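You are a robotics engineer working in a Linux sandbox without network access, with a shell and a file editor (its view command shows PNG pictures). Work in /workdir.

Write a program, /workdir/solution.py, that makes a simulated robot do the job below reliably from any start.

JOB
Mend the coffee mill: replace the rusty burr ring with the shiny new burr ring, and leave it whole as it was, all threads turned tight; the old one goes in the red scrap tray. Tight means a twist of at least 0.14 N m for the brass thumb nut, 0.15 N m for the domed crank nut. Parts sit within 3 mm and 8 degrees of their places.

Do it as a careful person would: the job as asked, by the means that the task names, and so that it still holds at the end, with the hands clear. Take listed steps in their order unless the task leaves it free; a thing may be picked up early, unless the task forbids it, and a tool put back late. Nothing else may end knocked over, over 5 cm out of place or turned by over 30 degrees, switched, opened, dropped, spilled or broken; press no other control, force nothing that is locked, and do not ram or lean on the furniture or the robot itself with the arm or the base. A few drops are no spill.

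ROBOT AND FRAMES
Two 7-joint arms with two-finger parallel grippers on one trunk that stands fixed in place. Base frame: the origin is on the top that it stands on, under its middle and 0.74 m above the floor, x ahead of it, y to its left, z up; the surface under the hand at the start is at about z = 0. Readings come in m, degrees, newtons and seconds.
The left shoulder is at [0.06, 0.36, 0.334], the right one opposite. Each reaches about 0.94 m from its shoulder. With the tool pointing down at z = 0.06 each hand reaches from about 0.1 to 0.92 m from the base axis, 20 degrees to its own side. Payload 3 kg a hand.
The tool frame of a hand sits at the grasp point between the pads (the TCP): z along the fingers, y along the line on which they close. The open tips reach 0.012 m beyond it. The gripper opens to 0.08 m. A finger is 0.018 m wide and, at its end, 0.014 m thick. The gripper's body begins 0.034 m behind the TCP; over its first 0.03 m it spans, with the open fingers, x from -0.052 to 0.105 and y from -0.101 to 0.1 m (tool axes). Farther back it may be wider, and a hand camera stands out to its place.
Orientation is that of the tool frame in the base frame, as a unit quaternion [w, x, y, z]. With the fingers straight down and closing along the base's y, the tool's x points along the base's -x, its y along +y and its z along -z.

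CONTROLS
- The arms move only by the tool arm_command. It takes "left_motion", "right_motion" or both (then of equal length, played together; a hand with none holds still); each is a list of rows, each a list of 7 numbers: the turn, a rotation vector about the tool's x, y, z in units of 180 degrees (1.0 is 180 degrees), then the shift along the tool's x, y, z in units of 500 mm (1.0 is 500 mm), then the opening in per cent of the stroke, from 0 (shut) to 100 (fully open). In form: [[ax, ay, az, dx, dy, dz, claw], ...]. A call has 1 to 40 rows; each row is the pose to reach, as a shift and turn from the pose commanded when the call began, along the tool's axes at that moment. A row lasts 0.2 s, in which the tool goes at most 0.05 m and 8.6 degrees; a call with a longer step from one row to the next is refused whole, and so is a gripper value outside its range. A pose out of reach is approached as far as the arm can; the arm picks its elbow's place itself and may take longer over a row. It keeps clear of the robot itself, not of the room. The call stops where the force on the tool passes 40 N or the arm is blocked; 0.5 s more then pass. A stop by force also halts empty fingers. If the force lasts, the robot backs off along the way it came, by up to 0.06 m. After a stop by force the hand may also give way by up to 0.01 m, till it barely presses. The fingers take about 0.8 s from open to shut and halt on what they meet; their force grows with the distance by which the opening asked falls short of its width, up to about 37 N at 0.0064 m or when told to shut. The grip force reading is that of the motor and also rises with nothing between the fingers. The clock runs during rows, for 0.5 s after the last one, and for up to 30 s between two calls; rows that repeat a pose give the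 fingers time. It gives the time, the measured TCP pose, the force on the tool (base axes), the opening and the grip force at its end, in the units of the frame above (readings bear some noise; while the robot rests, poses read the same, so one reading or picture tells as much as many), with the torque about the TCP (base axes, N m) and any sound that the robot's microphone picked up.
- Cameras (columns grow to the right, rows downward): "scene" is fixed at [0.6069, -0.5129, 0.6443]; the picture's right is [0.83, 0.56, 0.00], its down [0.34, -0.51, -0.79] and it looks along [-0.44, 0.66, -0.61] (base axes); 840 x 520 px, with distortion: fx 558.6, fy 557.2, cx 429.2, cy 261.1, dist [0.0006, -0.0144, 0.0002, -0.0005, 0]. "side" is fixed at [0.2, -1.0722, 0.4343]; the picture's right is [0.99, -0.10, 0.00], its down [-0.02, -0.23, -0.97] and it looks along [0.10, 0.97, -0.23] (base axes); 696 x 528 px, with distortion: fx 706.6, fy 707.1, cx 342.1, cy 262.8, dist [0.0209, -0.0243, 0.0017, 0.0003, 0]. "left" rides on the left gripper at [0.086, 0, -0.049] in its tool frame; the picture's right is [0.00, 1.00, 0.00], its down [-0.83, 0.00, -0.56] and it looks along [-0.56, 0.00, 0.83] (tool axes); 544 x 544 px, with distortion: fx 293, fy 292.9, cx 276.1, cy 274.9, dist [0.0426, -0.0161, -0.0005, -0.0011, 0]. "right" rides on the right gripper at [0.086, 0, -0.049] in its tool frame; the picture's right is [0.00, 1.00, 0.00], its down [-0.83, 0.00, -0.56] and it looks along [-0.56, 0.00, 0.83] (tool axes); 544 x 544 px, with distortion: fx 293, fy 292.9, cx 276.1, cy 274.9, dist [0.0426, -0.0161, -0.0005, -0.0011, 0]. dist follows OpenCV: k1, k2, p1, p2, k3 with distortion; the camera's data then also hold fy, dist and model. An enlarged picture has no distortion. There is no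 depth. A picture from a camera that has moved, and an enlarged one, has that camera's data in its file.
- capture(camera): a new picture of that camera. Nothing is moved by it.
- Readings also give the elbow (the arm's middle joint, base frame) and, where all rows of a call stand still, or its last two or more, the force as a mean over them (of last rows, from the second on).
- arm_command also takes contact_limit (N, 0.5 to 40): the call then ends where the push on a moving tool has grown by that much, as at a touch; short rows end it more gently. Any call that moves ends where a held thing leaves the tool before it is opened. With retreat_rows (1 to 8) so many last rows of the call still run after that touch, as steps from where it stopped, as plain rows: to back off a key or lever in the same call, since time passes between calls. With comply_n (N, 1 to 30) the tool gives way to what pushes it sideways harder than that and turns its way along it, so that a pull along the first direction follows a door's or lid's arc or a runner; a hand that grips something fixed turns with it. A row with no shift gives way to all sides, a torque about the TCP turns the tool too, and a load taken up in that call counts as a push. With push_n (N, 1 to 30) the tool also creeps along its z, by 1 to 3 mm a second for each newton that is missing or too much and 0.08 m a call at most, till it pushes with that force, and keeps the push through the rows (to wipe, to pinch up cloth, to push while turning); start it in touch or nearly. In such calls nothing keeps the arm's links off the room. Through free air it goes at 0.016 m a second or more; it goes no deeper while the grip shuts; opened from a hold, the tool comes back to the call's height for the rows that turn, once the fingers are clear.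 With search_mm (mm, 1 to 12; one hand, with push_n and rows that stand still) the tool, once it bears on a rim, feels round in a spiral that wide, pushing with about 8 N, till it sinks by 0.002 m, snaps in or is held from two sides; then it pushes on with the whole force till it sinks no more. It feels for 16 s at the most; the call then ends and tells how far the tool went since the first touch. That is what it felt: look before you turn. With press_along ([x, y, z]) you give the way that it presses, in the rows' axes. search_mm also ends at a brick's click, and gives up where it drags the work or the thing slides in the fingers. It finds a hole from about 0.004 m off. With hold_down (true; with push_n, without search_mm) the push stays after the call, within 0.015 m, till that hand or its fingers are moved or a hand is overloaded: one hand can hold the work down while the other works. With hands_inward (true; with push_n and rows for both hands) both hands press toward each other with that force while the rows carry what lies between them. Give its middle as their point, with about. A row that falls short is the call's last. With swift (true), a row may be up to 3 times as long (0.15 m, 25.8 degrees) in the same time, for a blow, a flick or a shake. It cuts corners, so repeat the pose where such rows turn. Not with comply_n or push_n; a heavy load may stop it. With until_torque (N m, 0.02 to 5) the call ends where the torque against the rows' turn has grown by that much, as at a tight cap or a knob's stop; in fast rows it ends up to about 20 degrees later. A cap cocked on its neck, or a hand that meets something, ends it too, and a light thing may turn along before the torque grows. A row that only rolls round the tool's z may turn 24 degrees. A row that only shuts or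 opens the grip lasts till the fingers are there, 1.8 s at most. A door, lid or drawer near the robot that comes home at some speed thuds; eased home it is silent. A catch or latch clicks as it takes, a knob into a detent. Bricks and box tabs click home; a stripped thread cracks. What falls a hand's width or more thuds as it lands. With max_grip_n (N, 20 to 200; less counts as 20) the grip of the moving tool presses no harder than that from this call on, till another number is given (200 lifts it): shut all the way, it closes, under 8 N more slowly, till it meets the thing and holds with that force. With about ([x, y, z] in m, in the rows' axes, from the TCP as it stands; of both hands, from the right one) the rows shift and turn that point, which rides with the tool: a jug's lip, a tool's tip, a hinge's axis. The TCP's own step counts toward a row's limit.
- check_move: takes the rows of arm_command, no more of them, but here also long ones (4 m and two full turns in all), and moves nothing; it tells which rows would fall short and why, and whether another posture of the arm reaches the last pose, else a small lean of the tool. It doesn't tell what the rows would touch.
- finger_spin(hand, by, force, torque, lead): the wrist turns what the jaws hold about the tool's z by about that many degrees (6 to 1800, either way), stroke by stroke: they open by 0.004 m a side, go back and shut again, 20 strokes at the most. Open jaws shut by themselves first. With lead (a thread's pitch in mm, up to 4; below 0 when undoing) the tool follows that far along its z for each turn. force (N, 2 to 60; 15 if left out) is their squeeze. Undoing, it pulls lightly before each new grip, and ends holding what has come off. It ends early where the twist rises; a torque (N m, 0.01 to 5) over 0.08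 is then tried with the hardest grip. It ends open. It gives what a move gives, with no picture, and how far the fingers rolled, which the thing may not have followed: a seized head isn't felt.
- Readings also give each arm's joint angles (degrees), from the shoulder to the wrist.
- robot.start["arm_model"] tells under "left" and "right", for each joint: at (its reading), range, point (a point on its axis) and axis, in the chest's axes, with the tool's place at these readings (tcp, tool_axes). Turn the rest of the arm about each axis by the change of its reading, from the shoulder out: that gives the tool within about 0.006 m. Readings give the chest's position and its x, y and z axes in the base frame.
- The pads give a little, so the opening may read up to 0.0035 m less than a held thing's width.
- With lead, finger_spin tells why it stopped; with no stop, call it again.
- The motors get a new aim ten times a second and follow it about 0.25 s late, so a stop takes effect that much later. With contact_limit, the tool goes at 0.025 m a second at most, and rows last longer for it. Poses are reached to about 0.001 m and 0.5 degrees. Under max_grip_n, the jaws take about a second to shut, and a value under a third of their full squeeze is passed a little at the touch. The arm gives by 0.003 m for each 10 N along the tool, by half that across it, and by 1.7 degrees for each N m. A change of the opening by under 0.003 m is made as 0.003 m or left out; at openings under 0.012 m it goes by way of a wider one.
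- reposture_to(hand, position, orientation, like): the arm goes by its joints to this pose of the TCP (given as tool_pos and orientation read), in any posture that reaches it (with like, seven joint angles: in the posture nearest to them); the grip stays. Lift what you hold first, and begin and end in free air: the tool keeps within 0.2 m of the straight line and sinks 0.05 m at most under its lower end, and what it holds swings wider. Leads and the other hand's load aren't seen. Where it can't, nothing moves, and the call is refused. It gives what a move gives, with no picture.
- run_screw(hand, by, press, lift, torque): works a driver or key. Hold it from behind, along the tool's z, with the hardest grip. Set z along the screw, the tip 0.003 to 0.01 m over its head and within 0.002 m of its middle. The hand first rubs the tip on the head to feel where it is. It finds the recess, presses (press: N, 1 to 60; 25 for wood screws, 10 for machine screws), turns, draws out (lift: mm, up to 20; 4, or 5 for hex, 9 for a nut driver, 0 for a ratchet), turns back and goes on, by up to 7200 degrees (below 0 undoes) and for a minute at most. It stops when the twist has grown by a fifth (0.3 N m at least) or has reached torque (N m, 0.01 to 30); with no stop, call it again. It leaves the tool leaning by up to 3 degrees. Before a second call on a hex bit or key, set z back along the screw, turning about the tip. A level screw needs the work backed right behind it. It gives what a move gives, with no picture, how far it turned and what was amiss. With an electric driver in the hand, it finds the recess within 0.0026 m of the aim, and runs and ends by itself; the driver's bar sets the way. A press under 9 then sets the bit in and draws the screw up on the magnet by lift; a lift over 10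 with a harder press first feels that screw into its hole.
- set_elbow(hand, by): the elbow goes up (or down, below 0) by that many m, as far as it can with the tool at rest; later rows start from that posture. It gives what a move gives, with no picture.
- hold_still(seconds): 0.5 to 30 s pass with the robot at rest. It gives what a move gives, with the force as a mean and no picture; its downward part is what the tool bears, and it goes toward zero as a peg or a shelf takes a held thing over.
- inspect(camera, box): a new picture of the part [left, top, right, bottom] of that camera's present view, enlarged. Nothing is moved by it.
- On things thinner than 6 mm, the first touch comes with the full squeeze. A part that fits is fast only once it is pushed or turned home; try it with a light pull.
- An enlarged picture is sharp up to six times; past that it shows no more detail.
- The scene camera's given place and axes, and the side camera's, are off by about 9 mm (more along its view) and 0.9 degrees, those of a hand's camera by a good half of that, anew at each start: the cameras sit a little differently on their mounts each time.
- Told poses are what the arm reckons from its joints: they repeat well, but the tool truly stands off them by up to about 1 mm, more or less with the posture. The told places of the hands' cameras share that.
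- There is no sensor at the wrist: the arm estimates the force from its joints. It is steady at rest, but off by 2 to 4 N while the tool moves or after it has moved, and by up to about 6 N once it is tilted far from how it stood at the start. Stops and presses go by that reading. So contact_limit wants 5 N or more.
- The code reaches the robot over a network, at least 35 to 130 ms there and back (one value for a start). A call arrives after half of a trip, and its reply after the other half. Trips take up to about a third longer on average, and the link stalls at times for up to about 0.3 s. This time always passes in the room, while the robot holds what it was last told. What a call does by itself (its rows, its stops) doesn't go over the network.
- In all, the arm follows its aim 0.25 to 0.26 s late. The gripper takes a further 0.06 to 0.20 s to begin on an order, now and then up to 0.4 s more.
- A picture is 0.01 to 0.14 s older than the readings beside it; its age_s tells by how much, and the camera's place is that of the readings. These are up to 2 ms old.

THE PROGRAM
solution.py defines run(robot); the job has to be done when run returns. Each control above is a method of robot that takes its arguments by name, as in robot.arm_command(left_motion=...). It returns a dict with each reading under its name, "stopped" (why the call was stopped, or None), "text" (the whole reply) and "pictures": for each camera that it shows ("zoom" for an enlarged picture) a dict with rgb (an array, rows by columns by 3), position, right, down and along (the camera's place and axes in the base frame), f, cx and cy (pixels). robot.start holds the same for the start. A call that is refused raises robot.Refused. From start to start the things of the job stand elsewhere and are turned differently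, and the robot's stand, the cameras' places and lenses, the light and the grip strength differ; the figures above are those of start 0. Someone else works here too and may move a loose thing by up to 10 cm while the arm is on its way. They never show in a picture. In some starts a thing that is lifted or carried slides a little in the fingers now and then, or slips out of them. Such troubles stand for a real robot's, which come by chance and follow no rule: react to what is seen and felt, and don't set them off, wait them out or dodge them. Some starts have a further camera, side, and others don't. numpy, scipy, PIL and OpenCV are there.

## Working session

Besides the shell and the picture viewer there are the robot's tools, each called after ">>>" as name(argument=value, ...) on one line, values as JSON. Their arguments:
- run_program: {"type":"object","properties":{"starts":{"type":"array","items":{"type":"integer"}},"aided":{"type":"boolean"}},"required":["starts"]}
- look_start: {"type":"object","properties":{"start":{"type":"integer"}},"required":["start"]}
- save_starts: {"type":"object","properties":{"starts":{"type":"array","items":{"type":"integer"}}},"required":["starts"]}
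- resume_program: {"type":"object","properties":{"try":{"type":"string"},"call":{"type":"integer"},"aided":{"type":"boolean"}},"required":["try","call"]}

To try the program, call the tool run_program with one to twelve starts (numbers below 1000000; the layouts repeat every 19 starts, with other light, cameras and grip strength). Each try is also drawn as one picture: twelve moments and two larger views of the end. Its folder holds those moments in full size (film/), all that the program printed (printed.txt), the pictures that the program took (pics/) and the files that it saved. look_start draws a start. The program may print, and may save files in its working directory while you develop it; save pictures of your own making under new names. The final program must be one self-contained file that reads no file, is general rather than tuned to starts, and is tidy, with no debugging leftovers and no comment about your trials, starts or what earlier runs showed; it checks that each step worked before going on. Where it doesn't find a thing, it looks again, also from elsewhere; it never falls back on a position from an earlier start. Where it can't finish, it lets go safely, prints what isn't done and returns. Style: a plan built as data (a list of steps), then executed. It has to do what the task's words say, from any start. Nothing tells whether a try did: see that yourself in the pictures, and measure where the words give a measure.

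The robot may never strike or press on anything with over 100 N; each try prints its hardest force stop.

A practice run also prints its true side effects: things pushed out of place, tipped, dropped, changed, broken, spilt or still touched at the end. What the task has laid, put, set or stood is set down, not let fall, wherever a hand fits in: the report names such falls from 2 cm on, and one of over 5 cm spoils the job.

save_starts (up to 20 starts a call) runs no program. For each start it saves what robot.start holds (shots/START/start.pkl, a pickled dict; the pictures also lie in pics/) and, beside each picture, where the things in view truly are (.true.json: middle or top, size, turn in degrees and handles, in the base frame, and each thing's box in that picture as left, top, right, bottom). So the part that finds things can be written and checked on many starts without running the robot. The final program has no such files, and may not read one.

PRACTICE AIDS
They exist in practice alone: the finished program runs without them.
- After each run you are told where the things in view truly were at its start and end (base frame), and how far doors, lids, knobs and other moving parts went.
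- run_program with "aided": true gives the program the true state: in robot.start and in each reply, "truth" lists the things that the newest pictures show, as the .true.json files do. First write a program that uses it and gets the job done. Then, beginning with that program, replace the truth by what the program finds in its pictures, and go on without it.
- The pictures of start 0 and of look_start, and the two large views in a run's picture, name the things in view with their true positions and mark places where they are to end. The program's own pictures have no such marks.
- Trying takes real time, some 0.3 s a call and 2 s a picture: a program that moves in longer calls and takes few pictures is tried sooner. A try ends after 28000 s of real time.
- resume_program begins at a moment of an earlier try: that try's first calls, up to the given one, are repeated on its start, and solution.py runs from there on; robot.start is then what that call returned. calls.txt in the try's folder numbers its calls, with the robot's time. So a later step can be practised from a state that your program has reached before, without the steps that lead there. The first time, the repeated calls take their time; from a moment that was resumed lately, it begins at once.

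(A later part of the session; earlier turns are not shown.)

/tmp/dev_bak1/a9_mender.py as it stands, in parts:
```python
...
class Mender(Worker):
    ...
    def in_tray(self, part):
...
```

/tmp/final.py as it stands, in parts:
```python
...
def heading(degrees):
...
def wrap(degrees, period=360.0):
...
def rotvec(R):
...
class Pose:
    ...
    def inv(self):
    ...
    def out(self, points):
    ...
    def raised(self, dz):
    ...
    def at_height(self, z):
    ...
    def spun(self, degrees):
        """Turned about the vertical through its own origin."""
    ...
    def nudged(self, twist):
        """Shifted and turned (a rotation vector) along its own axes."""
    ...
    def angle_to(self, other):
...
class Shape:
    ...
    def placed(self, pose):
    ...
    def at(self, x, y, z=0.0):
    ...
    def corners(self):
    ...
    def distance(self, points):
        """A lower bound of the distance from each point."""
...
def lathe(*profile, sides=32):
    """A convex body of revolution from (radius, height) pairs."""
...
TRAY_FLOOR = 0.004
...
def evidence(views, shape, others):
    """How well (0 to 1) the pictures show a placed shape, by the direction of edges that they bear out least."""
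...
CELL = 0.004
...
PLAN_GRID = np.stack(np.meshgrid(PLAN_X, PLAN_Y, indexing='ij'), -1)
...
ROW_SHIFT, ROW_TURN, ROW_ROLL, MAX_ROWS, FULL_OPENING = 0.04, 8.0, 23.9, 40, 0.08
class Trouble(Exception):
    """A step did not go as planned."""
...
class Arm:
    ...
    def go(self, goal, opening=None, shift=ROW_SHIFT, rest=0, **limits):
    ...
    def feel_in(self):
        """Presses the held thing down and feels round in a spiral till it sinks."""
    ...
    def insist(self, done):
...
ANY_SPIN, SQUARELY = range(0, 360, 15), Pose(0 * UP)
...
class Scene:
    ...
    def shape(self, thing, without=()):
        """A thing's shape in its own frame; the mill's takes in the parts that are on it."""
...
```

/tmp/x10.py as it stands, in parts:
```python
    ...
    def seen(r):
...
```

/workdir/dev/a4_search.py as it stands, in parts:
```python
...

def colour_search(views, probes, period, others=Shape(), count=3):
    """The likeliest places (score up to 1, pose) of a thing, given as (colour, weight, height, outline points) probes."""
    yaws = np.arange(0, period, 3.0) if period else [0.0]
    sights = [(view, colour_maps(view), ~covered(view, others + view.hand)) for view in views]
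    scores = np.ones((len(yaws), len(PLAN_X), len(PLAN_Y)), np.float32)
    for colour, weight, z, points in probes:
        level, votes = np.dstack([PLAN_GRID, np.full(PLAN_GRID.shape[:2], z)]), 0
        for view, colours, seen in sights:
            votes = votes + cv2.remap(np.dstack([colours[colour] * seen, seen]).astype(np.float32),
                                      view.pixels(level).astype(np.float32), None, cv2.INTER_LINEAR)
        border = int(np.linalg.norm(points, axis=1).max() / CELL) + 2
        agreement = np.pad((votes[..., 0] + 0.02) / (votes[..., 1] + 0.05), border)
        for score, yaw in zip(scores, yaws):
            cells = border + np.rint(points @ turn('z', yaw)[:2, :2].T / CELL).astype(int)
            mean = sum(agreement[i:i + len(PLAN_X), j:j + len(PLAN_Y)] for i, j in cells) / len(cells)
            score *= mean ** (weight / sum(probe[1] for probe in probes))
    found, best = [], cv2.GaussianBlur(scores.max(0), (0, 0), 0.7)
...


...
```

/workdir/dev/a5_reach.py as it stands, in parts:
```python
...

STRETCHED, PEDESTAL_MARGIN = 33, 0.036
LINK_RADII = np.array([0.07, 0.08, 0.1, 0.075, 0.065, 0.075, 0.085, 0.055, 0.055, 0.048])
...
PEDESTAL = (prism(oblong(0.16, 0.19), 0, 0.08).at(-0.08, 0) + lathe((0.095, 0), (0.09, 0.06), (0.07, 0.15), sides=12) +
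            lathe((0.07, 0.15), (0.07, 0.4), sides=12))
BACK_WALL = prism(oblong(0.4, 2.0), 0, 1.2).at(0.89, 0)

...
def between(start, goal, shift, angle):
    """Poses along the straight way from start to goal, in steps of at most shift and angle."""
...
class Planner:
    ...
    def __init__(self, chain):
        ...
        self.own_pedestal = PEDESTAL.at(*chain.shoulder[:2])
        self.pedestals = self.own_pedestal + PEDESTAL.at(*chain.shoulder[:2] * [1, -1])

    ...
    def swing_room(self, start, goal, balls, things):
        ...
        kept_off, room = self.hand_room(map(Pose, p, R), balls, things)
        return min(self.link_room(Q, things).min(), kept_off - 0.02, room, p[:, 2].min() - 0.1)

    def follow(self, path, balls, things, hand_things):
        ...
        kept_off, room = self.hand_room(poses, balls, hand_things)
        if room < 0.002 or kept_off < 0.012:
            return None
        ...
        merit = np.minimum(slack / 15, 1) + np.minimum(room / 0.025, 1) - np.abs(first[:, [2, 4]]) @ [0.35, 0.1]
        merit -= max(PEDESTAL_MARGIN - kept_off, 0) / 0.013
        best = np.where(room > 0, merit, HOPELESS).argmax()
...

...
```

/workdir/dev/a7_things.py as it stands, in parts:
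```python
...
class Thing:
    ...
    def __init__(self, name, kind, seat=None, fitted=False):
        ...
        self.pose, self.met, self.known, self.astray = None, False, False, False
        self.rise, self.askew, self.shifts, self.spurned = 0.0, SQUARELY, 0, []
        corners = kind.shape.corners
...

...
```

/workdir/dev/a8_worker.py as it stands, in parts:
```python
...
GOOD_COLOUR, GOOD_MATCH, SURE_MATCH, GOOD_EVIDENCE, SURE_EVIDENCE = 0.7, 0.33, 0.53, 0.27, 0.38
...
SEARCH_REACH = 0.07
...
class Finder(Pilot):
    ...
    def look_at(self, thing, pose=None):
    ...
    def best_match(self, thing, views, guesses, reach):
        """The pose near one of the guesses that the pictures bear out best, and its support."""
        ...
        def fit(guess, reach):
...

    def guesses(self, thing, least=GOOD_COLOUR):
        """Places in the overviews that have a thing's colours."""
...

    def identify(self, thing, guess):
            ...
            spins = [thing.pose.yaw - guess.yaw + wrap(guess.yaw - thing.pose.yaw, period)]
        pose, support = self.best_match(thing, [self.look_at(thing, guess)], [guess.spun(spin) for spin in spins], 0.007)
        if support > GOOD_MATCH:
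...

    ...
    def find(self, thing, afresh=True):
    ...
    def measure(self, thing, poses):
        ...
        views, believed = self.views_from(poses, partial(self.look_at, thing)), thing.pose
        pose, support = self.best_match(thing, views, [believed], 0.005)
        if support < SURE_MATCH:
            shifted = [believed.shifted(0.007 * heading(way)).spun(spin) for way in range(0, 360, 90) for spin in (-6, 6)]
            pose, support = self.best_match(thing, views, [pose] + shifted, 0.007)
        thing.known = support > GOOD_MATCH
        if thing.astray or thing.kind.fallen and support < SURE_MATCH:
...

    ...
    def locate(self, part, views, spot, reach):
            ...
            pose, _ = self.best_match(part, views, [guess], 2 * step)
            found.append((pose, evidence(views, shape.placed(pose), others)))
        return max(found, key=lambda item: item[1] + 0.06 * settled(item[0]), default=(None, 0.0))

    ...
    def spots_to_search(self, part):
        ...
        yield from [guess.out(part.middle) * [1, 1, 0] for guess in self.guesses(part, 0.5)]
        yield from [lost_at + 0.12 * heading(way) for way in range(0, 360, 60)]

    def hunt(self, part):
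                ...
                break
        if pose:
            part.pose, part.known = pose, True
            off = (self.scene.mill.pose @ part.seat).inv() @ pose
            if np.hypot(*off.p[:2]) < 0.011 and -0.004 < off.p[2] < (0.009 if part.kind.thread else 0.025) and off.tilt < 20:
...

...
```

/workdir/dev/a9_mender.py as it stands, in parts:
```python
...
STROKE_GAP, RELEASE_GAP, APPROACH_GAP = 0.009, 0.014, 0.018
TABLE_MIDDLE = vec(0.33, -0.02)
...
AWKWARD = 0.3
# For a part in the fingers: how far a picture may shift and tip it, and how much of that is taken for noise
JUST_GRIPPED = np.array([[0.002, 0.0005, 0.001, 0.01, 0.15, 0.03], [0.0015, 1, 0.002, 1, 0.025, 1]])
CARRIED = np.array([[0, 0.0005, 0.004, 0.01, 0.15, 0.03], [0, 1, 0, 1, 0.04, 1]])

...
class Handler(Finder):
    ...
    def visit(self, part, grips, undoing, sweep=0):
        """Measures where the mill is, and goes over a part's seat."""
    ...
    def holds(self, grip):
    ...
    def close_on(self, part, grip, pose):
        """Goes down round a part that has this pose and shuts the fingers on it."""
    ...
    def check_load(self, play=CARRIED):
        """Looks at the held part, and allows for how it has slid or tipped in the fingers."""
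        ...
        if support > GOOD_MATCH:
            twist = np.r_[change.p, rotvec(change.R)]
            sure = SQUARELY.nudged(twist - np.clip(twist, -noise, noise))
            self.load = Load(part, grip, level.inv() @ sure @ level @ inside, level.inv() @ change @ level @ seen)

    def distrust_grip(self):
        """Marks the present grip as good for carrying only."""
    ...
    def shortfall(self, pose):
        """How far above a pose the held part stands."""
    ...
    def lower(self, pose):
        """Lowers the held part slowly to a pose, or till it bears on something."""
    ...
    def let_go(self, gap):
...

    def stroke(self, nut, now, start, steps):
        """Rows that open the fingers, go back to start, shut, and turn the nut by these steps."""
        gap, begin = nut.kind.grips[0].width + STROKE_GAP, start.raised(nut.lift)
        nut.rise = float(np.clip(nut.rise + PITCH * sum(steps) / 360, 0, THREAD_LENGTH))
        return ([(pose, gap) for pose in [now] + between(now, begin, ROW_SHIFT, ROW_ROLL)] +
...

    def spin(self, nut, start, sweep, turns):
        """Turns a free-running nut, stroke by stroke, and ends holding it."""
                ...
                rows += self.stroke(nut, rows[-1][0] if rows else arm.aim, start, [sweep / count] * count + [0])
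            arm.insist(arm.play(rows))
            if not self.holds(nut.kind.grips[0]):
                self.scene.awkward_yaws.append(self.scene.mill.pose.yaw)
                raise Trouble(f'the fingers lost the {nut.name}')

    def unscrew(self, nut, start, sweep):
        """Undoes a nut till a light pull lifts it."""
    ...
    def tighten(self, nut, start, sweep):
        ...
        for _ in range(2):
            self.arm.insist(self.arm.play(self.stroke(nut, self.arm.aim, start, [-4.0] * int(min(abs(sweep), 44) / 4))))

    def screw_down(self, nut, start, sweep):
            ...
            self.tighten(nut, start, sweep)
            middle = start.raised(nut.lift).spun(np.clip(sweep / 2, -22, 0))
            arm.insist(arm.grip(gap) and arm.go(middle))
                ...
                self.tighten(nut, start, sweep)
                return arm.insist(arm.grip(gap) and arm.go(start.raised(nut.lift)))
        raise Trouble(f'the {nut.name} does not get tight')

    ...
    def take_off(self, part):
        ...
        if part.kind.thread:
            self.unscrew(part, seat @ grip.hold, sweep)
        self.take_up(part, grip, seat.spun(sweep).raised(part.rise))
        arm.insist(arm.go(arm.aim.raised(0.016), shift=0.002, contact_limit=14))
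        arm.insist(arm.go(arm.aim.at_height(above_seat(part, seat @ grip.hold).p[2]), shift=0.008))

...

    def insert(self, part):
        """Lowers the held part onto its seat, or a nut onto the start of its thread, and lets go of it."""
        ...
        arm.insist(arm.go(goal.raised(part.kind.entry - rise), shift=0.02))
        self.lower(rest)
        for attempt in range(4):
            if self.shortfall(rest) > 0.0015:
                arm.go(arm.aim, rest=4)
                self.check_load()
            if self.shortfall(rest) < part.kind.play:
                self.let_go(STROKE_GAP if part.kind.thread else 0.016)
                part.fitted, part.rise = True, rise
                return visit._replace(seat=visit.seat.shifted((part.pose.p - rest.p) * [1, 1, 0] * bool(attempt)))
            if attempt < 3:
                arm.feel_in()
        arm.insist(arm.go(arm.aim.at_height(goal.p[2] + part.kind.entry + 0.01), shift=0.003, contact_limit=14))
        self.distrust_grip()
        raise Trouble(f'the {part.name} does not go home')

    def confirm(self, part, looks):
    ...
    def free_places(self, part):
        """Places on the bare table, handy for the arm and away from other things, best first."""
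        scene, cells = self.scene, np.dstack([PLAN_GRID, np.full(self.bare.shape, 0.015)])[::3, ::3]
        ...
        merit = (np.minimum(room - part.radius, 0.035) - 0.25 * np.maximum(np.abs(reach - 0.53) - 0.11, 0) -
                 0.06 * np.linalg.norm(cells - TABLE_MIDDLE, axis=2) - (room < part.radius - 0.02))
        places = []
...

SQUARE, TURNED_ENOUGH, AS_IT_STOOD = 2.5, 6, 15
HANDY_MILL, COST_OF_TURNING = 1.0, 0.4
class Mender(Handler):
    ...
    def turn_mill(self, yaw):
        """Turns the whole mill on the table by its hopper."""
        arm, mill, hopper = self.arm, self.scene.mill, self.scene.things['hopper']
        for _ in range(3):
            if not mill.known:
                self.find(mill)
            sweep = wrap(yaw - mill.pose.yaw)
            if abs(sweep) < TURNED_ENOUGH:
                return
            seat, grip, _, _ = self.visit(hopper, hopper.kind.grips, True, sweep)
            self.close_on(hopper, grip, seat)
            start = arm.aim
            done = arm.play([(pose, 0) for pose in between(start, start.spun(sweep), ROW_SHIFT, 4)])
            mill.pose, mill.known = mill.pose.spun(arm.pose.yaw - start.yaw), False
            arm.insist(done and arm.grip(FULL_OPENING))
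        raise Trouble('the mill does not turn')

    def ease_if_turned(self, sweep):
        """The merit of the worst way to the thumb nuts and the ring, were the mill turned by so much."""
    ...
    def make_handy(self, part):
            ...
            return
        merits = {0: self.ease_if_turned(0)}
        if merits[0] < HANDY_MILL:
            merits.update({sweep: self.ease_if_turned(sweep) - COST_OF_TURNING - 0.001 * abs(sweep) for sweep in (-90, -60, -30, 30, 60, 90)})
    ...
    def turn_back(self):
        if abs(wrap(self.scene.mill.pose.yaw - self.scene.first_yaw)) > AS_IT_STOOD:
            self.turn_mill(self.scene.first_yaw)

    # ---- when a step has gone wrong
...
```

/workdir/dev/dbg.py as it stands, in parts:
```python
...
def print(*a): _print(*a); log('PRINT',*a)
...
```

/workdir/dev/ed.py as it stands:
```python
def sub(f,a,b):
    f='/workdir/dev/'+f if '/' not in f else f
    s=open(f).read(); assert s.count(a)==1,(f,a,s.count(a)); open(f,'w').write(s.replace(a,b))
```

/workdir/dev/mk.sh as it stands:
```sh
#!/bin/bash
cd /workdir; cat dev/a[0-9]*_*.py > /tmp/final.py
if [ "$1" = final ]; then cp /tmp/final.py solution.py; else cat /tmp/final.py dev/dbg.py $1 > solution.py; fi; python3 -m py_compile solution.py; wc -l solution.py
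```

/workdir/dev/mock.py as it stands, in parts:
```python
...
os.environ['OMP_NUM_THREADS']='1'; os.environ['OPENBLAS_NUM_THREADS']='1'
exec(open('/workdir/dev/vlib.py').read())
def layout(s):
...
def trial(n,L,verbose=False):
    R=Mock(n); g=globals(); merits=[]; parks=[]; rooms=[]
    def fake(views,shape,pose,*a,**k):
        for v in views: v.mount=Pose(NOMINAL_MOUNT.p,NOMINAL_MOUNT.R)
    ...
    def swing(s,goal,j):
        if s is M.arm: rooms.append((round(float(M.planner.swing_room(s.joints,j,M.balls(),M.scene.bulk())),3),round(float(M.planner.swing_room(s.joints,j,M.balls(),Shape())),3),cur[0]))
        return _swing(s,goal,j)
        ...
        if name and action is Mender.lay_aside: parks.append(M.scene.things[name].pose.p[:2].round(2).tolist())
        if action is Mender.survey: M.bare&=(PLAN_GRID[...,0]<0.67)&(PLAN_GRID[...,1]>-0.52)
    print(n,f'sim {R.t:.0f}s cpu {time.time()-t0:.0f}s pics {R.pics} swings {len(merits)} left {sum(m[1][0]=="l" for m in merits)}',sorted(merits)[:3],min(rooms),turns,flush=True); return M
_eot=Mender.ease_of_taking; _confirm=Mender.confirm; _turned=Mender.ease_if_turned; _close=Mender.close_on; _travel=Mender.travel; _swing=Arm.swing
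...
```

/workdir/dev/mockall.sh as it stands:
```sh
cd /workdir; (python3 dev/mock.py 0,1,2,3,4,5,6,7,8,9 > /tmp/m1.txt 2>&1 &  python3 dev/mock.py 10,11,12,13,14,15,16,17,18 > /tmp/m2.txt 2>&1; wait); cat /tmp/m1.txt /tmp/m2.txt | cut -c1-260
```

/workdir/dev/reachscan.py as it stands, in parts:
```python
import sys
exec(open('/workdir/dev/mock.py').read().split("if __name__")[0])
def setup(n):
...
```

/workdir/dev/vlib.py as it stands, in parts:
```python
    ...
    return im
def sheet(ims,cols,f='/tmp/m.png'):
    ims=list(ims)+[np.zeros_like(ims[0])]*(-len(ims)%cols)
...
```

```bash
cd /workdir; cat > /tmp/e1.py <<'EOF'
exec(open('/workdir/dev/ed.py').read())
# 2. pedestal keep-out
sub('a5_reach.py',"STRETCHED, PEDESTAL_MARGIN = 33, 0.036","STRETCHED, KEEP_OUT_MARGIN = 33, 0.024")
sub('a5_reach.py',"BACK_WALL =","KEEP_OUT = PEDESTAL + lathe((0.083, 0.1), (0.083, 0.4), sides=12)\nBACK_WALL =")
sub('a5_reach.py',"self.pedestals = self.own_pedestal + PEDESTAL.at(*chain.shoulder[:2] * [1, -1])","self.pedestals = KEEP_OUT.at(*chain.shoulder[:2]) + KEEP_OUT.at(*chain.shoulder[:2] * [1, -1])")
sub('a5_reach.py',"kept_off - 0.02, room","kept_off - 0.01, room")
sub('a5_reach.py',"kept_off < 0.012:","kept_off < 0.008:")
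sub('a5_reach.py',"merit -= max(PEDESTAL_MARGIN - kept_off, 0) / 0.013","merit -= np.clip((KEEP_OUT_MARGIN - kept_off) / 0.003, 0, 2)")
# 1. yaw of big things
sub('a8_worker.py','''    def guesses(self, thing, least=GOOD_COLOUR):''','''    def wider_match(self, thing, views, guesses, reach):
        """The same, with a second try from shifted and turned places if the first is not convincing."""
        pose, support = self.best_match(thing, views, guesses, reach)
        if support > SURE_MATCH:
            return pose, support
        shifted = [guesses[0].shifted(0.007 * heading(way)).spun(spin) for way in range(0, 360, 90) for spin in (-6, 6)]
        turned = [guesses[0].spun(spin) for spin in range(-42, 43, 7) if thing.radius > 0.04]
        return self.best_match(thing, views, [pose] + shifted + turned, 0.007)

    def guesses(self, thing, least=GOOD_COLOUR):''')
sub('a8_worker.py',"pose, support = self.best_match(thing, [self.look_at(thing, guess)], [guess.spun(spin) for spin in spins], 0.007)",
 "fit = self.wider_match if thing.radius > 0.04 else self.best_match\n        pose, support = fit(thing, [self.look_at(thing, guess)], [guess.spun(spin) for spin in spins], 0.007)")
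sub('a8_worker.py','''        pose, support = self.best_match(thing, views, [believed], 0.005)
        if support < SURE_MATCH:
            shifted = [believed.shifted(0.007 * heading(way)).spun(spin) for way in range(0, 360, 90) for spin in (-6, 6)]
            pose, support = self.best_match(thing, views, [pose] + shifted, 0.007)
''','''        pose, support = self.wider_match(thing, views, [believed], 0.005)
''')
sub('a9_mender.py',"SQUARE, TURNED_ENOUGH, AS_IT_STOOD = 2.5, 6, 15","SQUARE, TURNED_ENOUGH, AS_IT_STOOD, CREEP = 2.5, 10, 15, 15")
sub('a9_mender.py','''        """Turns the whole mill on the table by its hopper."""
        arm, mill, hopper = self.arm, self.scene.mill, self.scene.things['hopper']
        for _ in range(3):
            if not mill.known:
                self.find(mill)
            sweep = wrap(yaw - mill.pose.yaw)
            if abs(sweep) < TURNED_ENOUGH:
                return
            seat, grip, _, _ = self.visit(hopper, hopper.kind.grips, True, sweep)
            self.close_on(hopper, grip, seat)
            start = arm.aim
            done = arm.play([(pose, 0) for pose in between(start, start.spun(sweep), ROW_SHIFT, 4)])
            mill.pose, mill.known = mill.pose.spun(arm.pose.yaw - start.yaw), False
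            arm.insist(done and arm.grip(FULL_OPENING))
        raise Trouble('the mill does not turn')
''','''        """Turns the whole mill on the table by its hopper; the hand has to turn farther, as the pads creep on the cup."""
        arm, mill, hopper = self.arm, self.scene.mill, self.scene.things['hopper']
        for _ in range(3):
            sweep = wrap(yaw - mill.pose.yaw)
            if abs(sweep) < TURNED_ENOUGH:
                return
            creep = np.copysign(CREEP, sweep)
            seat, grip, _, sweep = self.visit(hopper, hopper.kind.grips, True, sweep + creep)
            self.close_on(hopper, grip, seat)
            start = arm.aim
            done = arm.play([(pose, 0) for pose in between(start, start.spun(sweep), ROW_SHIFT, 4)])
            mill.pose, mill.known = mill.pose.spun(arm.pose.yaw - start.yaw - creep), False
            arm.insist(done and arm.grip(FULL_OPENING))
            self.find(mill)
''')
sub('a9_mender.py','''        if abs(wrap(self.scene.mill.pose.yaw - self.scene.first_yaw)) > AS_IT_STOOD:
            self.turn_mill(self.scene.first_yaw)
''','''        mill, yaw = self.scene.mill, self.scene.first_yaw
        if not mill.known:
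            self.find(mill)
        if abs(wrap(mill.pose.yaw - yaw)) > AS_IT_STOOD:
            self.turn_mill(yaw)
        if abs(wrap(mill.pose.yaw - yaw)) > AS_IT_STOOD:
            raise Trouble('the mill does not turn')
''')
sub('a9_mender.py','''            return
        merits = {0: self.ease_if_turned(0)}''','''            return
        if not self.scene.mill.known:
            self.find(self.scene.mill)
        merits = {0: self.ease_if_turned(0)}''')
# 3. check_load
sub('a9_mender.py',"# For a part in the fingers: how far a picture may shift and tip it, and how much of that is taken for noise",
 "# For a part in the fingers: how far a picture may shift and turn it, and how much of that is taken for noise (the yaw's in m at its rim)")
sub('a9_mender.py',"[0, 1, 0, 1, 0.04, 1]])","[0, 1, 0, 1, 0.04, 0.0015]])")
sub('a9_mender.py',"""            twist = np.r_[change.p, rotvec(change.R)]
            sure = SQUARELY.nudged(twist - np.clip(twist, -noise, noise))
""","""            twist, noise = np.r_[change.p, rotvec(change.R)], np.r_[noise[:5], noise[5] / part.radius]
            sure = SQUARELY.nudged(twist * np.maximum(1 - noise ** 2 / (twist ** 2 + 1e-12), 0))
""")
sub('a9_mender.py','''    def insert(self, part):''','''    def work_in(self, rest):
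        """Brings the held part down to a pose; if it catches, it is aimed afresh where it has slid and else felt in."""
        arm, play = self.arm, self.load.part.kind.play
        self.lower(rest)
        for tries_left in range(4, -1, -1):
            aimed = self.load.inside
            if self.shortfall(rest) > 0.0015:
                arm.go(arm.aim, rest=4)
                self.check_load()
            if self.shortfall(rest) < play or not tries_left:
                return self.shortfall(rest) < play
            if aimed.angle_to(self.load.inside) > 0.7:
                clear = self.shortfall(rest) + 0.004
                arm.insist(arm.go(arm.aim.raised(0.004), shift=0.002) and arm.go(rest.raised(clear) @ self.load.inside.inv(), shift=0.002))
                self.lower(rest)
            else:
                arm.feel_in()

    def insert(self, part):''')
sub('a9_mender.py','''        self.lower(rest)
        for attempt in range(4):
            if self.shortfall(rest) > 0.0015:
                arm.go(arm.aim, rest=4)
                self.check_load()
            if self.shortfall(rest) < part.kind.play:
                self.let_go(STROKE_GAP if part.kind.thread else 0.016)
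                part.fitted, part.rise = True, rise
                return visit._replace(seat=visit.seat.shifted((part.pose.p - rest.p) * [1, 1, 0] * bool(attempt)))
            if attempt < 3:
                arm.feel_in()
        arm.insist(arm.go(arm.aim.at_height(goal.p[2] + part.kind.entry + 0.01), shift=0.003, contact_limit=14))
        self.distrust_grip()
        raise Trouble(f'the {part.name} does not go home')
''','''        if not self.work_in(rest):
            arm.insist(arm.go(arm.aim.at_height(goal.p[2] + part.kind.entry + 0.01), shift=0.003, contact_limit=14))
            self.distrust_grip()
            raise Trouble(f'the {part.name} does not go home')
        self.let_go(STROKE_GAP if part.kind.thread else 0.016)
        part.fitted, part.rise = True, rise
        return visit._replace(seat=visit.seat.shifted((part.pose.p - rest.p) * [1, 1, 0]))
''')
# 4. floating poses
sub('a8_worker.py','''            found.append((pose, evidence(views, shape.placed(pose), others)))
''','''            corners = pose.out(shape.corners)
            floats = corners[:, 2].min() > 0.0035 + TRAY_FLOOR * self.scene.in_tray(pose.p) and others.distance(corners).min() > 0.004
            found.append((pose, evidence(views, shape.placed(pose), others) - 0.1 * floats))
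''')
# 5. follow the nut
sub('a9_mender.py','''    def stroke(self, nut, now, start, steps):
        """Rows that open the fingers, go back to start, shut, and turn the nut by these steps."""
        gap, begin = nut.kind.grips[0].width + STROKE_GAP, start.raised(nut.lift)
''','''    def on_axis(self, nut, start):
        """Where a stroke begins: on the axis that the hand is aimed along now, at the nut's present height."""
        return start.raised(nut.lift).shifted((self.arm.aim.p - start.p) * [1, 1, 0])

    def stroke(self, nut, now, start, steps):
        """Rows that open the fingers, go back to start, shut, and turn the nut by these steps."""
        gap, begin = nut.kind.grips[0].width + STROKE_GAP, self.on_axis(nut, start)
''')
sub('a9_mender.py','''    def spin(self, nut, start, sweep, turns):''','''    def play_strokes(self, nut, rows):
        """Runs strokes, and gives way to the nut if it draws the hand sideways."""
        arm = self.arm
        if not (arm.play(rows) and self.holds(nut.kind.grips[0])):
            self.scene.awkward_yaws.append(self.scene.mill.pose.yaw)
            raise Trouble(f'the fingers lost the {nut.name}')
        drawn = (arm.pose.p - arm.aim.p) * [1, 1, 0]
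        if np.linalg.norm(drawn) > 0.0006:
            arm.insist(arm.go(arm.aim.shifted(0.7 * drawn)))

    def spin(self, nut, start, sweep, turns):''')
sub('a9_mender.py','''            arm.insist(arm.play(rows))
            if not self.holds(nut.kind.grips[0]):
                self.scene.awkward_yaws.append(self.scene.mill.pose.yaw)
                raise Trouble(f'the fingers lost the {nut.name}')
''','''            self.play_strokes(nut, rows)
''')
sub('a9_mender.py',"self.arm.insist(self.arm.play(self.stroke(nut, self.arm.aim, start, [-4.0] * int(min(abs(sweep), 44) / 4))))","self.play_strokes(nut, self.stroke(nut, self.arm.aim, start, [-4.0] * int(min(abs(sweep), 44) / 4)))")
sub('a9_mender.py',"middle = start.raised(nut.lift).spun(","middle = self.on_axis(nut, start).spun(")
sub('a9_mender.py',"return arm.insist(arm.grip(gap) and arm.go(start.raised(nut.lift)))","return arm.insist(arm.grip(gap) and arm.go(self.on_axis(nut, start)))")
sub('a9_mender.py','''            self.unscrew(part, seat @ grip.hold, sweep)
''','''            self.unscrew(part, seat @ grip.hold, sweep)
            seat = seat.shifted((arm.aim.p - seat.p) * [1, 1, 0])
''')
EOF
python3 /tmp/e1.py && bash dev/mk.sh && grep -n "def park" -B45 dev/a9_mender.py | grep -n "free_places" 
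```

```text
1991 solution.py
```

```bash
cd /workdir; cat > /tmp/t2.py <<'EOF'
exec(open('/workdir/dev/vlib.py').read())
import glob,pickle
ims=[]; seen=set()
for d in sorted(glob.glob('/workdir/runs/04[0-6]_start*'))[::-1]:
    n=int(d.split('start')[1]); 
    fs=sorted(glob.glob(d+'/state_*.pkl'),key=lambda f:int(f.split('_')[-1][:-4]))
    if n%19 in seen or len(fs)<2: continue
    D=pickle.load(open(fs[1],'rb')); b=np.unpackbits(D['bare'])[:PLAN_GRID[...,0].size].reshape(PLAN_GRID.shape[:2])
    if not b.any(): continue
    seen.add(n%19)
    count,labels,stats,_=cv2.connectedComponentsWithStats(cv2.erode(b,np.ones((3,3))))
    top=(labels==1+stats[1:,4].argmax()).astype(np.uint8)
    hull=cv2.fillConvexPoly(np.zeros_like(top),cv2.convexHull(cv2.findNonZero(top)),1)
    inland=cv2.distanceTransform(np.pad(hull,1),cv2.DIST_L2,5)[1:-1,1:-1]*CELL
    im=np.dstack([b*120+hull*60,b*120+(inland>0.15)*100,b*120]).astype(np.uint8)[::-1,::-1].copy()
    cv2.putText(im,str(n%19),(5,20),0,0.7,(255,255,255),2); ims.append(im)
while len(ims)%5: ims.append(ims[0]*0)
from PIL import Image
Image.fromarray(np.vstack([np.hstack(ims[i:i+5]) for i in range(0,len(ims),5)])).save('/tmp/m.png'); print(seen)
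EOF
python3 /tmp/t2.py
```

```text
{3, 4, 5, 6, 9, 10, 11, 12, 14, 15, 16, 17}
```

View /tmp/m.png

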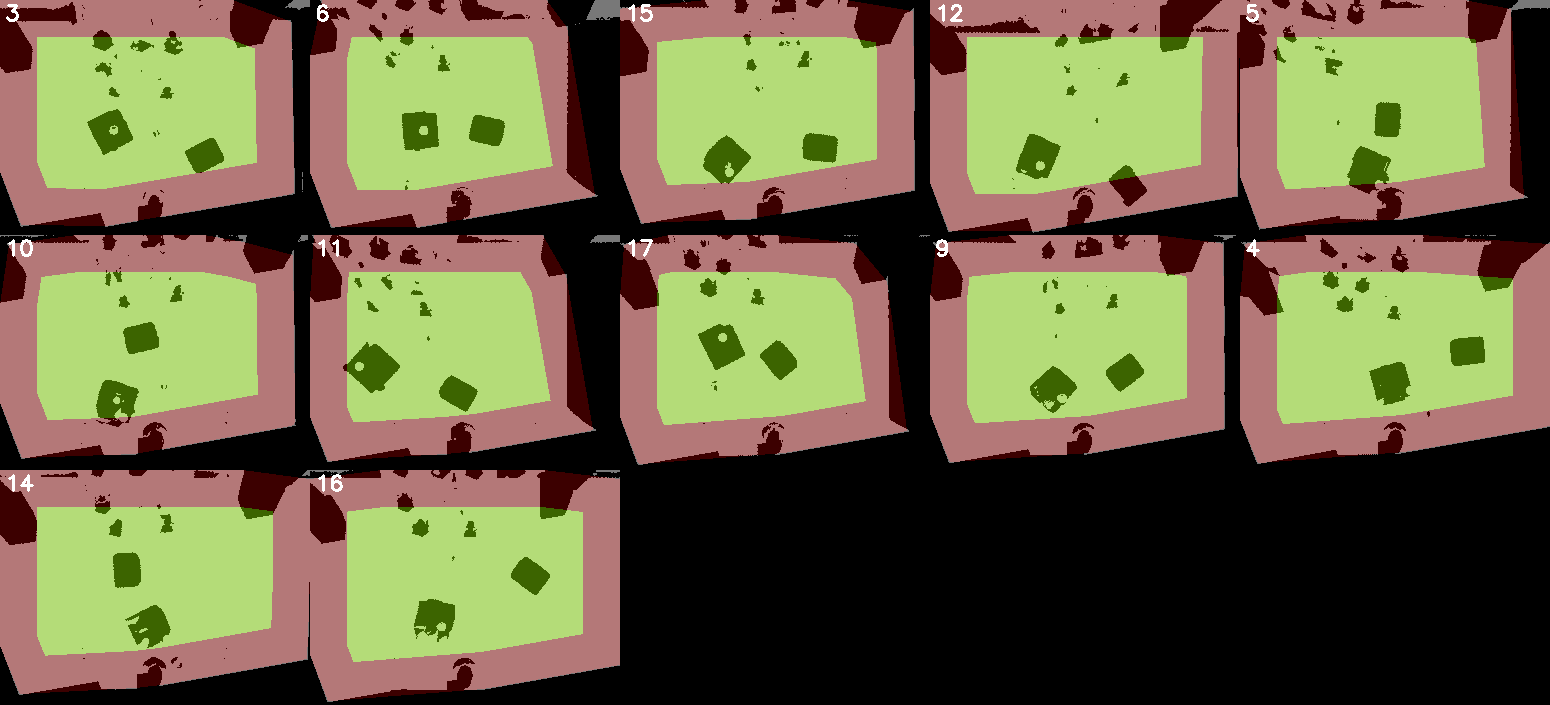

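```bash
cd /workdir; cat > /tmp/e2.py <<'EOF'
exec(open('/workdir/dev/ed.py').read())
sub('a4_search.py','''def colour_search(''','''def inland(area):
    """How far (m) each cell of the plan lies within the outer border of the largest patch of an area."""
    area = np.pad(area, 1).astype(np.uint8)
    border = max(cv2.findContours(area, cv2.RETR_EXTERNAL, cv2.CHAIN_APPROX_SIMPLE)[0], key=cv2.contourArea)
    return CELL * cv2.distanceTransform(cv2.fillPoly(0 * area, [border], 1), cv2.DIST_L2, 5)[1:-1, 1:-1]


def colour_search(''')
sub('a9_mender.py','''"""Places on the bare table, handy for the arm and away from other things, best first."""''','''"""Places on the bare table, handy for the arm and away from its edge and from other things, best first."""''')
sub('a9_mender.py','''                 0.06 * np.linalg.norm(cells - TABLE_MIDDLE, axis=2) - (room < part.radius - 0.02))''','''                 0.2 * np.maximum(0.2 - inland(self.bare)[::3, ::3], 0) - 0.06 * np.linalg.norm(cells - TABLE_MIDDLE, axis=2) -
                 (room < part.radius - 0.02))''')
sub('a8_worker.py','''        yield from [lost_at + 0.12 * heading(way) for way in range(0, 360, 60)]
''','''        rounds = 1 + part.vain_hunts % 3
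        spots = [lost_at + 0.12 * rounds * heading(way) for way in range(0, 360, 60 // rounds)]
        yield from [spot for spot in spots if self.bare[np.linalg.norm(PLAN_GRID - spot[:2], axis=2) < SEARCH_REACH].any()]
''')
sub('a8_worker.py','''        if pose:
            part.pose, part.known = pose, True
''','''        part.vain_hunts = 0 if pose else part.vain_hunts + 1
        if pose:
            part.pose, part.known = pose, True
''')
sub('a7_things.py',"self.rise, self.askew, self.shifts, self.spurned = 0.0, SQUARELY, 0, []","self.rise, self.askew, self.shifts, self.vain_hunts, self.spurned = 0.0, SQUARELY, 0, 0, []")
EOF
python3 /tmp/e2.py && bash dev/mk.sh
python3 - <<'EOF'
import re
s=open('/workdir/dev/mock.py').read()
s=s.replace("if s is M.arm: rooms.append(","if s is M.arm and M.load: highs.append((cur[0],round(float(max(goal.p[2],s.aim.p[2])),2)))\n        if s is M.arm: rooms.append(")
s=s.replace("rooms=[]\n","rooms=[]; highs=[]\n",1)
s=s.replace("min(rooms),turns,flush=True)","min(rooms),turns,'\\n     HIGH',[h for h in highs if h[1]>0.27],'\\n     PARK',parks,flush=True)")
s=s.replace("(PLAN_GRID[...,1]>-0.52)","(PLAN_GRID[...,1]>{6:-0.42,11:-0.42,17:-0.42,5:-0.46}.get(n,-0.56))")
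s=s.replace("M.bare&=(PLAN_GRID[...,0]<0.67)&","M.bare&=")
open('/workdir/dev/mock.py','w').write(s)
EOF
sed -i 's/cut -c1-260/cut -c1-330/' dev/mockall.sh; bash dev/mockall.sh
```

```text
2002 solution.py
0 sim 1004s cpu 21s pics 114 swings 39 left 0 [(1.11, 'r fit new burr ring'), (1.13, 'r scrap rusty burr ring'), (1.72, 'r fit new burr ring')] (0.032, 0.046, 'take hopper') [(0, 1.96), (0, 1.96), (0, 1.96), (0, 1.96)] 
     HIGH [('scrap rusty burr ring', 0.46), ('scrap rusty burr ring', 0.46)] 
     PARK [[0.34, -0.01], [0.41, 0.04], [0.34, 0.06], [0.27, 0.02], [0.48, -0.09]]
1 sim 1004s cpu 24s pics 114 swings 39 left 0 [(1.13, 'r fit new burr ring'), (1.31, 'r scrap rusty burr ring'), (1.48, 'r fit new burr ring')] (0.032, 0.076, 'take hopper') [(0, 1.98), (0, 1.98), (0, 1.98), (0, 1.98)] 
     HIGH [('scrap rusty burr ring', 0.46), ('scrap rusty burr ring', 0.46)] 
     PARK [[0.35, 0.03], [0.42, 0.07], [0.45, -0.02], [0.46, -0.09], [0.44, -0.3]]
2 sim 963s cpu 13s pics 108 swings 36 left 0 [(1.09, 'r fit new burr ring'), (1.14, 'r scrap rusty burr ring'), (1.8, 'r fit crank')] (0.034, 0.132, 'take hopper') [(0, 1.96), (0, 1.96), (0, 1.96), (0, 1.96)] 
     HIGH [('scrap rusty burr ring', 0.46), ('scrap rusty burr ring', 0.46)] 
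     PARK [[0.22, 0.03], [0.18, 0.17], [0.41, -0.13], [0.26, 0.18], [0.44, -0.32]]
3 sim 970s cpu 20s pics 106 swings 36 left 0 [(1.02, 'r scrap rusty burr ring'), (1.07, 'r fit new burr ring'), (1.44, 'r screw first thumb nut')] (0.024, 0.024, 'find None') [(0, 1.85), (0, 1.85), (0, 1.85), (0, 1.85)] 
     HIGH [('take first thumb nut', 0.32), ('take hopper', 0.38), ('scrap rusty burr ring', 0.46), ('scrap rusty burr ring', 0.46), ('fit hopper', 0.38), ('screw first thumb nut', 0.32)] 
     PARK [[0.16, 0.05], [0.3, -0.09], [0.06, 0.15], [0.12, 0.11], [0.47, -0.34]]
4 sim 1040s cpu 27s pics 117 swings 40 left 4 [(1.4, 'r scrap rusty burr ring'), (1.46, 'r fit crank'), (1.51, 'r fit new burr ring')] (0.036, 0.07, 'scrap rusty burr ring') [(0, 1.96), (0, 1.96), (0, 1.96), (0, 1.96)] 
     HIGH [('take hopper', 0.32), ('scrap rusty burr ring', 0.46), ('scrap rusty burr ring', 0.46), ('fit hopper', 0.32)] 
     PARK [[0.34, 0.17], [0.45, -0.28], [0.27, 0.21], [0.35, 0.1], [0.48, -0.43]]
5 sim 974s cpu 23s pics 108 swings 36 left 0 [(-0.07, 'r screw second thumb nut'), (0.32, 'r fit new burr ring'), (0.82, 'r take second thumb nut')] (0.032, 0.062, 'take hopper') [(0, 0.82), (-90, -9.0), (-60, -9.0), (-30, 1.17), (30, -9.0), (60, -9.0), (90, -9.0), (0, 0.82), (-90, -9.0), (-60, -9.0), (-30, 1.17), (30, -9.0), (6
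     HIGH [('take second thumb nut', 0.38), ('scrap rusty burr ring', 0.46), ('scrap rusty burr ring', 0.46)] 
     PARK [[0.45, -0.01], [0.45, -0.35], [0.52, -0.02], [0.56, -0.08], [0.42, -0.15]]
6 sim 1036s cpu 23s pics 115 swings 39 left 3 [(-1.36, 'l fit new burr ring'), (1.0, 'r fit new burr ring'), (1.2, 'r scrap rusty burr ring')] (0.026, 0.026, 'fit new burr ring') [(0, 1.97), (0, 1.97), (0, 1.97), (0, 1.97)] 
     HIGH [('take first thumb nut', 0.32), ('take hopper', 0.32), ('scrap rusty burr ring', 0.46), ('scrap rusty burr ring', 0.46), ('fit new burr ring', 0.44), ('screw first thumb nut', 0.32)] 
     PARK [[0.39, -0.01], [0.41, -0.12], [0.56, -0.14], [0.47, -0.12], [0.47, -0.26]]
7 sim 964s cpu 15s pics 108 swings 36 left 0 [(0.88, 'r fit new burr ring'), (1.21, 'r scrap rusty burr ring'), (1.28, 'r fit new burr ring')] (0.035, 0.071, 'fit crank') [(0, 1.95), (0, 1.95), (0, 1.95), (0, 1.95)] 
     HIGH [('take crank', 0.32), ('take hopper', 0.32), ('scrap rusty burr ring', 0.46), ('scrap rusty burr ring', 0.46)] 
     PARK [[0.34, -0.03], [0.44, -0.4], [0.17, 0.12], [0.39, -0.07], [0.46, -0.19]]
8 sim 1013s cpu 26s pics 113 swings 39 left 0 [(1.06, 'r fit new burr ring'), (1.21, 'r scrap rusty burr ring'), (1.69, 'r screw second thumb nut')] (0.023, 0.023, 'fit new burr ring') [(0, 1.98), (0, 1.98), (0, 1.98), (0, 1.98)] 
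     HIGH [('take second thumb nut', 0.44), ('take hopper', 0.32), ('scrap rusty burr ring', 0.46), ('scrap rusty burr ring', 0.46), ('fit new burr ring', 0.44), ('screw second thumb nut', 0.38)] 
     PARK [[0.39, -0.06], [0.32, 0.3], [0.39, 0.0], [0.1, 0.15], [0.47, -0.32]]
9 sim 963s cpu 12s pics 108 swings 36 left 0 [(0.92, 'r fit new burr ring'), (1.23, 'r scrap rusty burr ring'), (1.49, 'r fit new burr ring')] (0.032, 0.032, 'fit new burr ring') [(0, 1.86), (0, 1.86), (0, 1.86), (0, 1.86)] 
     HIGH [('scrap rusty burr ring', 0.46), ('scrap rusty burr ring', 0.46)] 
     PARK [[0.33, -0.02], [0.33, 0.24], [0.38, -0.08], [0.39, -0.02], [0.47, -0.39]]
10 sim 1025s cpu 24s pics 114 swings 40 left 0 [(1.11, 'r scrap rusty burr ring'), (1.37, 'r screw second thumb nut'), (1.63, 'r fit hopper')] (0.03, 0.03, 'find None') [(0, 0.18), (-90, 1.69), (-60, 0.51), (-30, 0.72), (30, 0.51), (60, 1.82), (90, 1.69), (0, 1.82), (0, 1.82), (0, 1.82)] 
     HIGH [('take first thumb nut', 0.44), ('scrap rusty burr ring', 0.46), ('scrap rusty burr ring', 0.46), ('screw domed nut', 0.44)] 
     PARK [[0.33, 0.17], [0.45, -0.36], [0.29, 0.23], [0.41, -0.06], [0.33, -0.13]]
11 sim 991s cpu 21s pics 108 swings 36 left 0 [(0.55, 'r screw second thumb nut'), (0.82, 'r fit new burr ring'), (0.99, 'r scrap rusty burr ring')] (-0.001, -0.001, 'find None') [(0, 1.27), (0, 1.27), (0, 1.27), (0, 1.27)] 
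     HIGH [('take second thumb nut', 0.32), ('take hopper', 0.44), ('scrap rusty burr ring', 0.46), ('scrap rusty burr ring', 0.46), ('screw second thumb nut', 0.32), ('fit crank', 0.44), ('screw domed nut', 0.44)] 
     PARK [[0.33, -0.02], [0.28, 0.12], [0.3, 0.05], [0.56, -0.08], [0.42, -0.15]]
12 sim 1039s cpu 24s pics 114 swings 40 left 0 [(0.74, 'r scrap rusty burr ring'), (1.27, 'r fit new burr ring'), (1.74, 'r fit new burr ring')] (0.031, 0.031, 'stand None') [(0, -0.63), (-90, 1.87), (-60, 0.52), (-30, 0.51), (30, -0.46), (60, 0.52), (90, 1.87), (0, 1.87), (0, 1.87), (0, 1.87)] 
     HIGH [('take crank', 0.44), ('take hopper', 0.44), ('scrap rusty burr ring', 0.46), ('scrap rusty burr ring', 0.46), ('fit hopper', 0.32), ('screw domed nut', 0.44)] 
     PARK [[0.3, 0.06], [0.38, 0.27], [0.2, -0.01], [0.24, 0.02], [0.48, -0.43]]
13 sim 1003s cpu 33s pics 113 swings 39 left 0 [(1.11, 'r fit new burr ring'), (1.27, 'r fit new burr ring'), (1.53, 'r scrap rusty burr ring')] (0.031, 0.061, 'take hopper') [(0, 1.86), (0, 1.86), (0, 1.86), (0, 1.86)] 
     HIGH [('scrap rusty burr ring', 0.46), ('scrap rusty burr ring', 0.46)] 
     PARK [[0.34, 0.02], [0.32, 0.25], [0.36, 0.09], [0.4, 0.0], [0.47, -0.28]]
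     OUT OF REACH [ 0.415 -0.133  0.33 ] 120 [[ 56.  52.  -1.  44.  -4. 129.  -6.]]
14 sim 1060s cpu 31s pics 115 swings 39 left 3 [(0.65, 'r screw second thumb nut'), (1.07, 'l fit new burr ring'), (1.17, 'r fit new burr ring')] (-0.01, -0.01, 'fit new burr ring') [(0, 1.34), (0, 1.34), (0, 1.34), (0, 1.34)] 
     HIGH [('take hopper', 0.32), ('scrap rusty burr ring', 0.46), ('scrap rusty burr ring', 0.46)] 
     PARK [[0.36, -0.01], [0.31, 0.29], [0.42, -0.04], [0.23, 0.22], [0.42, -0.31]]
15 sim 1031s cpu 32s pics 114 swings 40 left 0 [(1.23, 'r scrap rusty burr ring'), (1.42, 'r fit new burr ring'), (1.43, 'r screw domed nut')] (0.03, 0.03, 'take crank') [(0, -0.69), (-90, -1.5), (-60, 1.88), (-30, -1.44), (30, -9.0), (60, -1.61), (90, -1.5), (0, 1.88), (0, 1.88), (0, 1.88)] 
     HIGH [('take hopper', 0.44), ('scrap rusty burr ring', 0.46), ('scrap rusty burr ring', 0.46)] 
     PARK [[0.4, -0.09], [0.4, -0.18], [0.33, -0.02], [0.26, 0.0], [0.47, -0.4]]
16 sim 963s cpu 18s pics 108 swings 36 left 0 [(1.16, 'r scrap rusty burr ring'), (1.31, 'r fit new burr ring'), (1.47, 'r fit new burr ring')] (0.03, 0.071, 'take hopper') [(0, 1.55), (0, 1.55), (0, 1.55), (0, 1.55)] 
     HIGH [('scrap rusty burr ring', 0.46), ('scrap rusty burr ring', 0.46)] 
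     PARK [[0.34, -0.03], [0.39, -0.14], [0.38, 0.15], [0.27, -0.06], [0.48, -0.42]]
17 sim 1017s cpu 23s pics 114 swings 39 left 0 [(1.04, 'r fit new burr ring'), (1.11, 'r scrap rusty burr ring'), (1.17, 'r fit new burr ring')] (0.018, 0.018, 'find None') [(0, 1.94), (0, 1.94), (0, 1.94), (0, 1.94)] 
     HIGH [('take second thumb nut', 0.38), ('scrap rusty burr ring', 0.46), ('scrap rusty burr ring', 0.46), ('fit new burr ring', 0.32), ('screw first thumb nut', 0.32), ('screw second thumb nut', 0.32)] 
     PARK [[0.39, -0.08], [0.2, 0.04], [0.12, 0.12], [0.57, -0.15], [0.45, -0.21]]
18 sim 1008s cpu 16s pics 114 swings 39 left 0 [(1.13, 'r scrap rusty burr ring'), (1.22, 'r fit new burr ring'), (1.63, 'r fit new burr ring')] (0.032, 0.032, 'take domed nut') [(0, 1.97), (0, 1.97), (0, 1.97), (0, 1.97)] 
     HIGH [('scrap rusty burr ring', 0.46), ('scrap rusty burr ring', 0.46), ('fit new burr ring', 0.44)] 
     PARK [[0.35, -0.03], [0.37, 0.21], [0.39, 0.03], [0.39, -0.09], [0.47, -0.4]]
```

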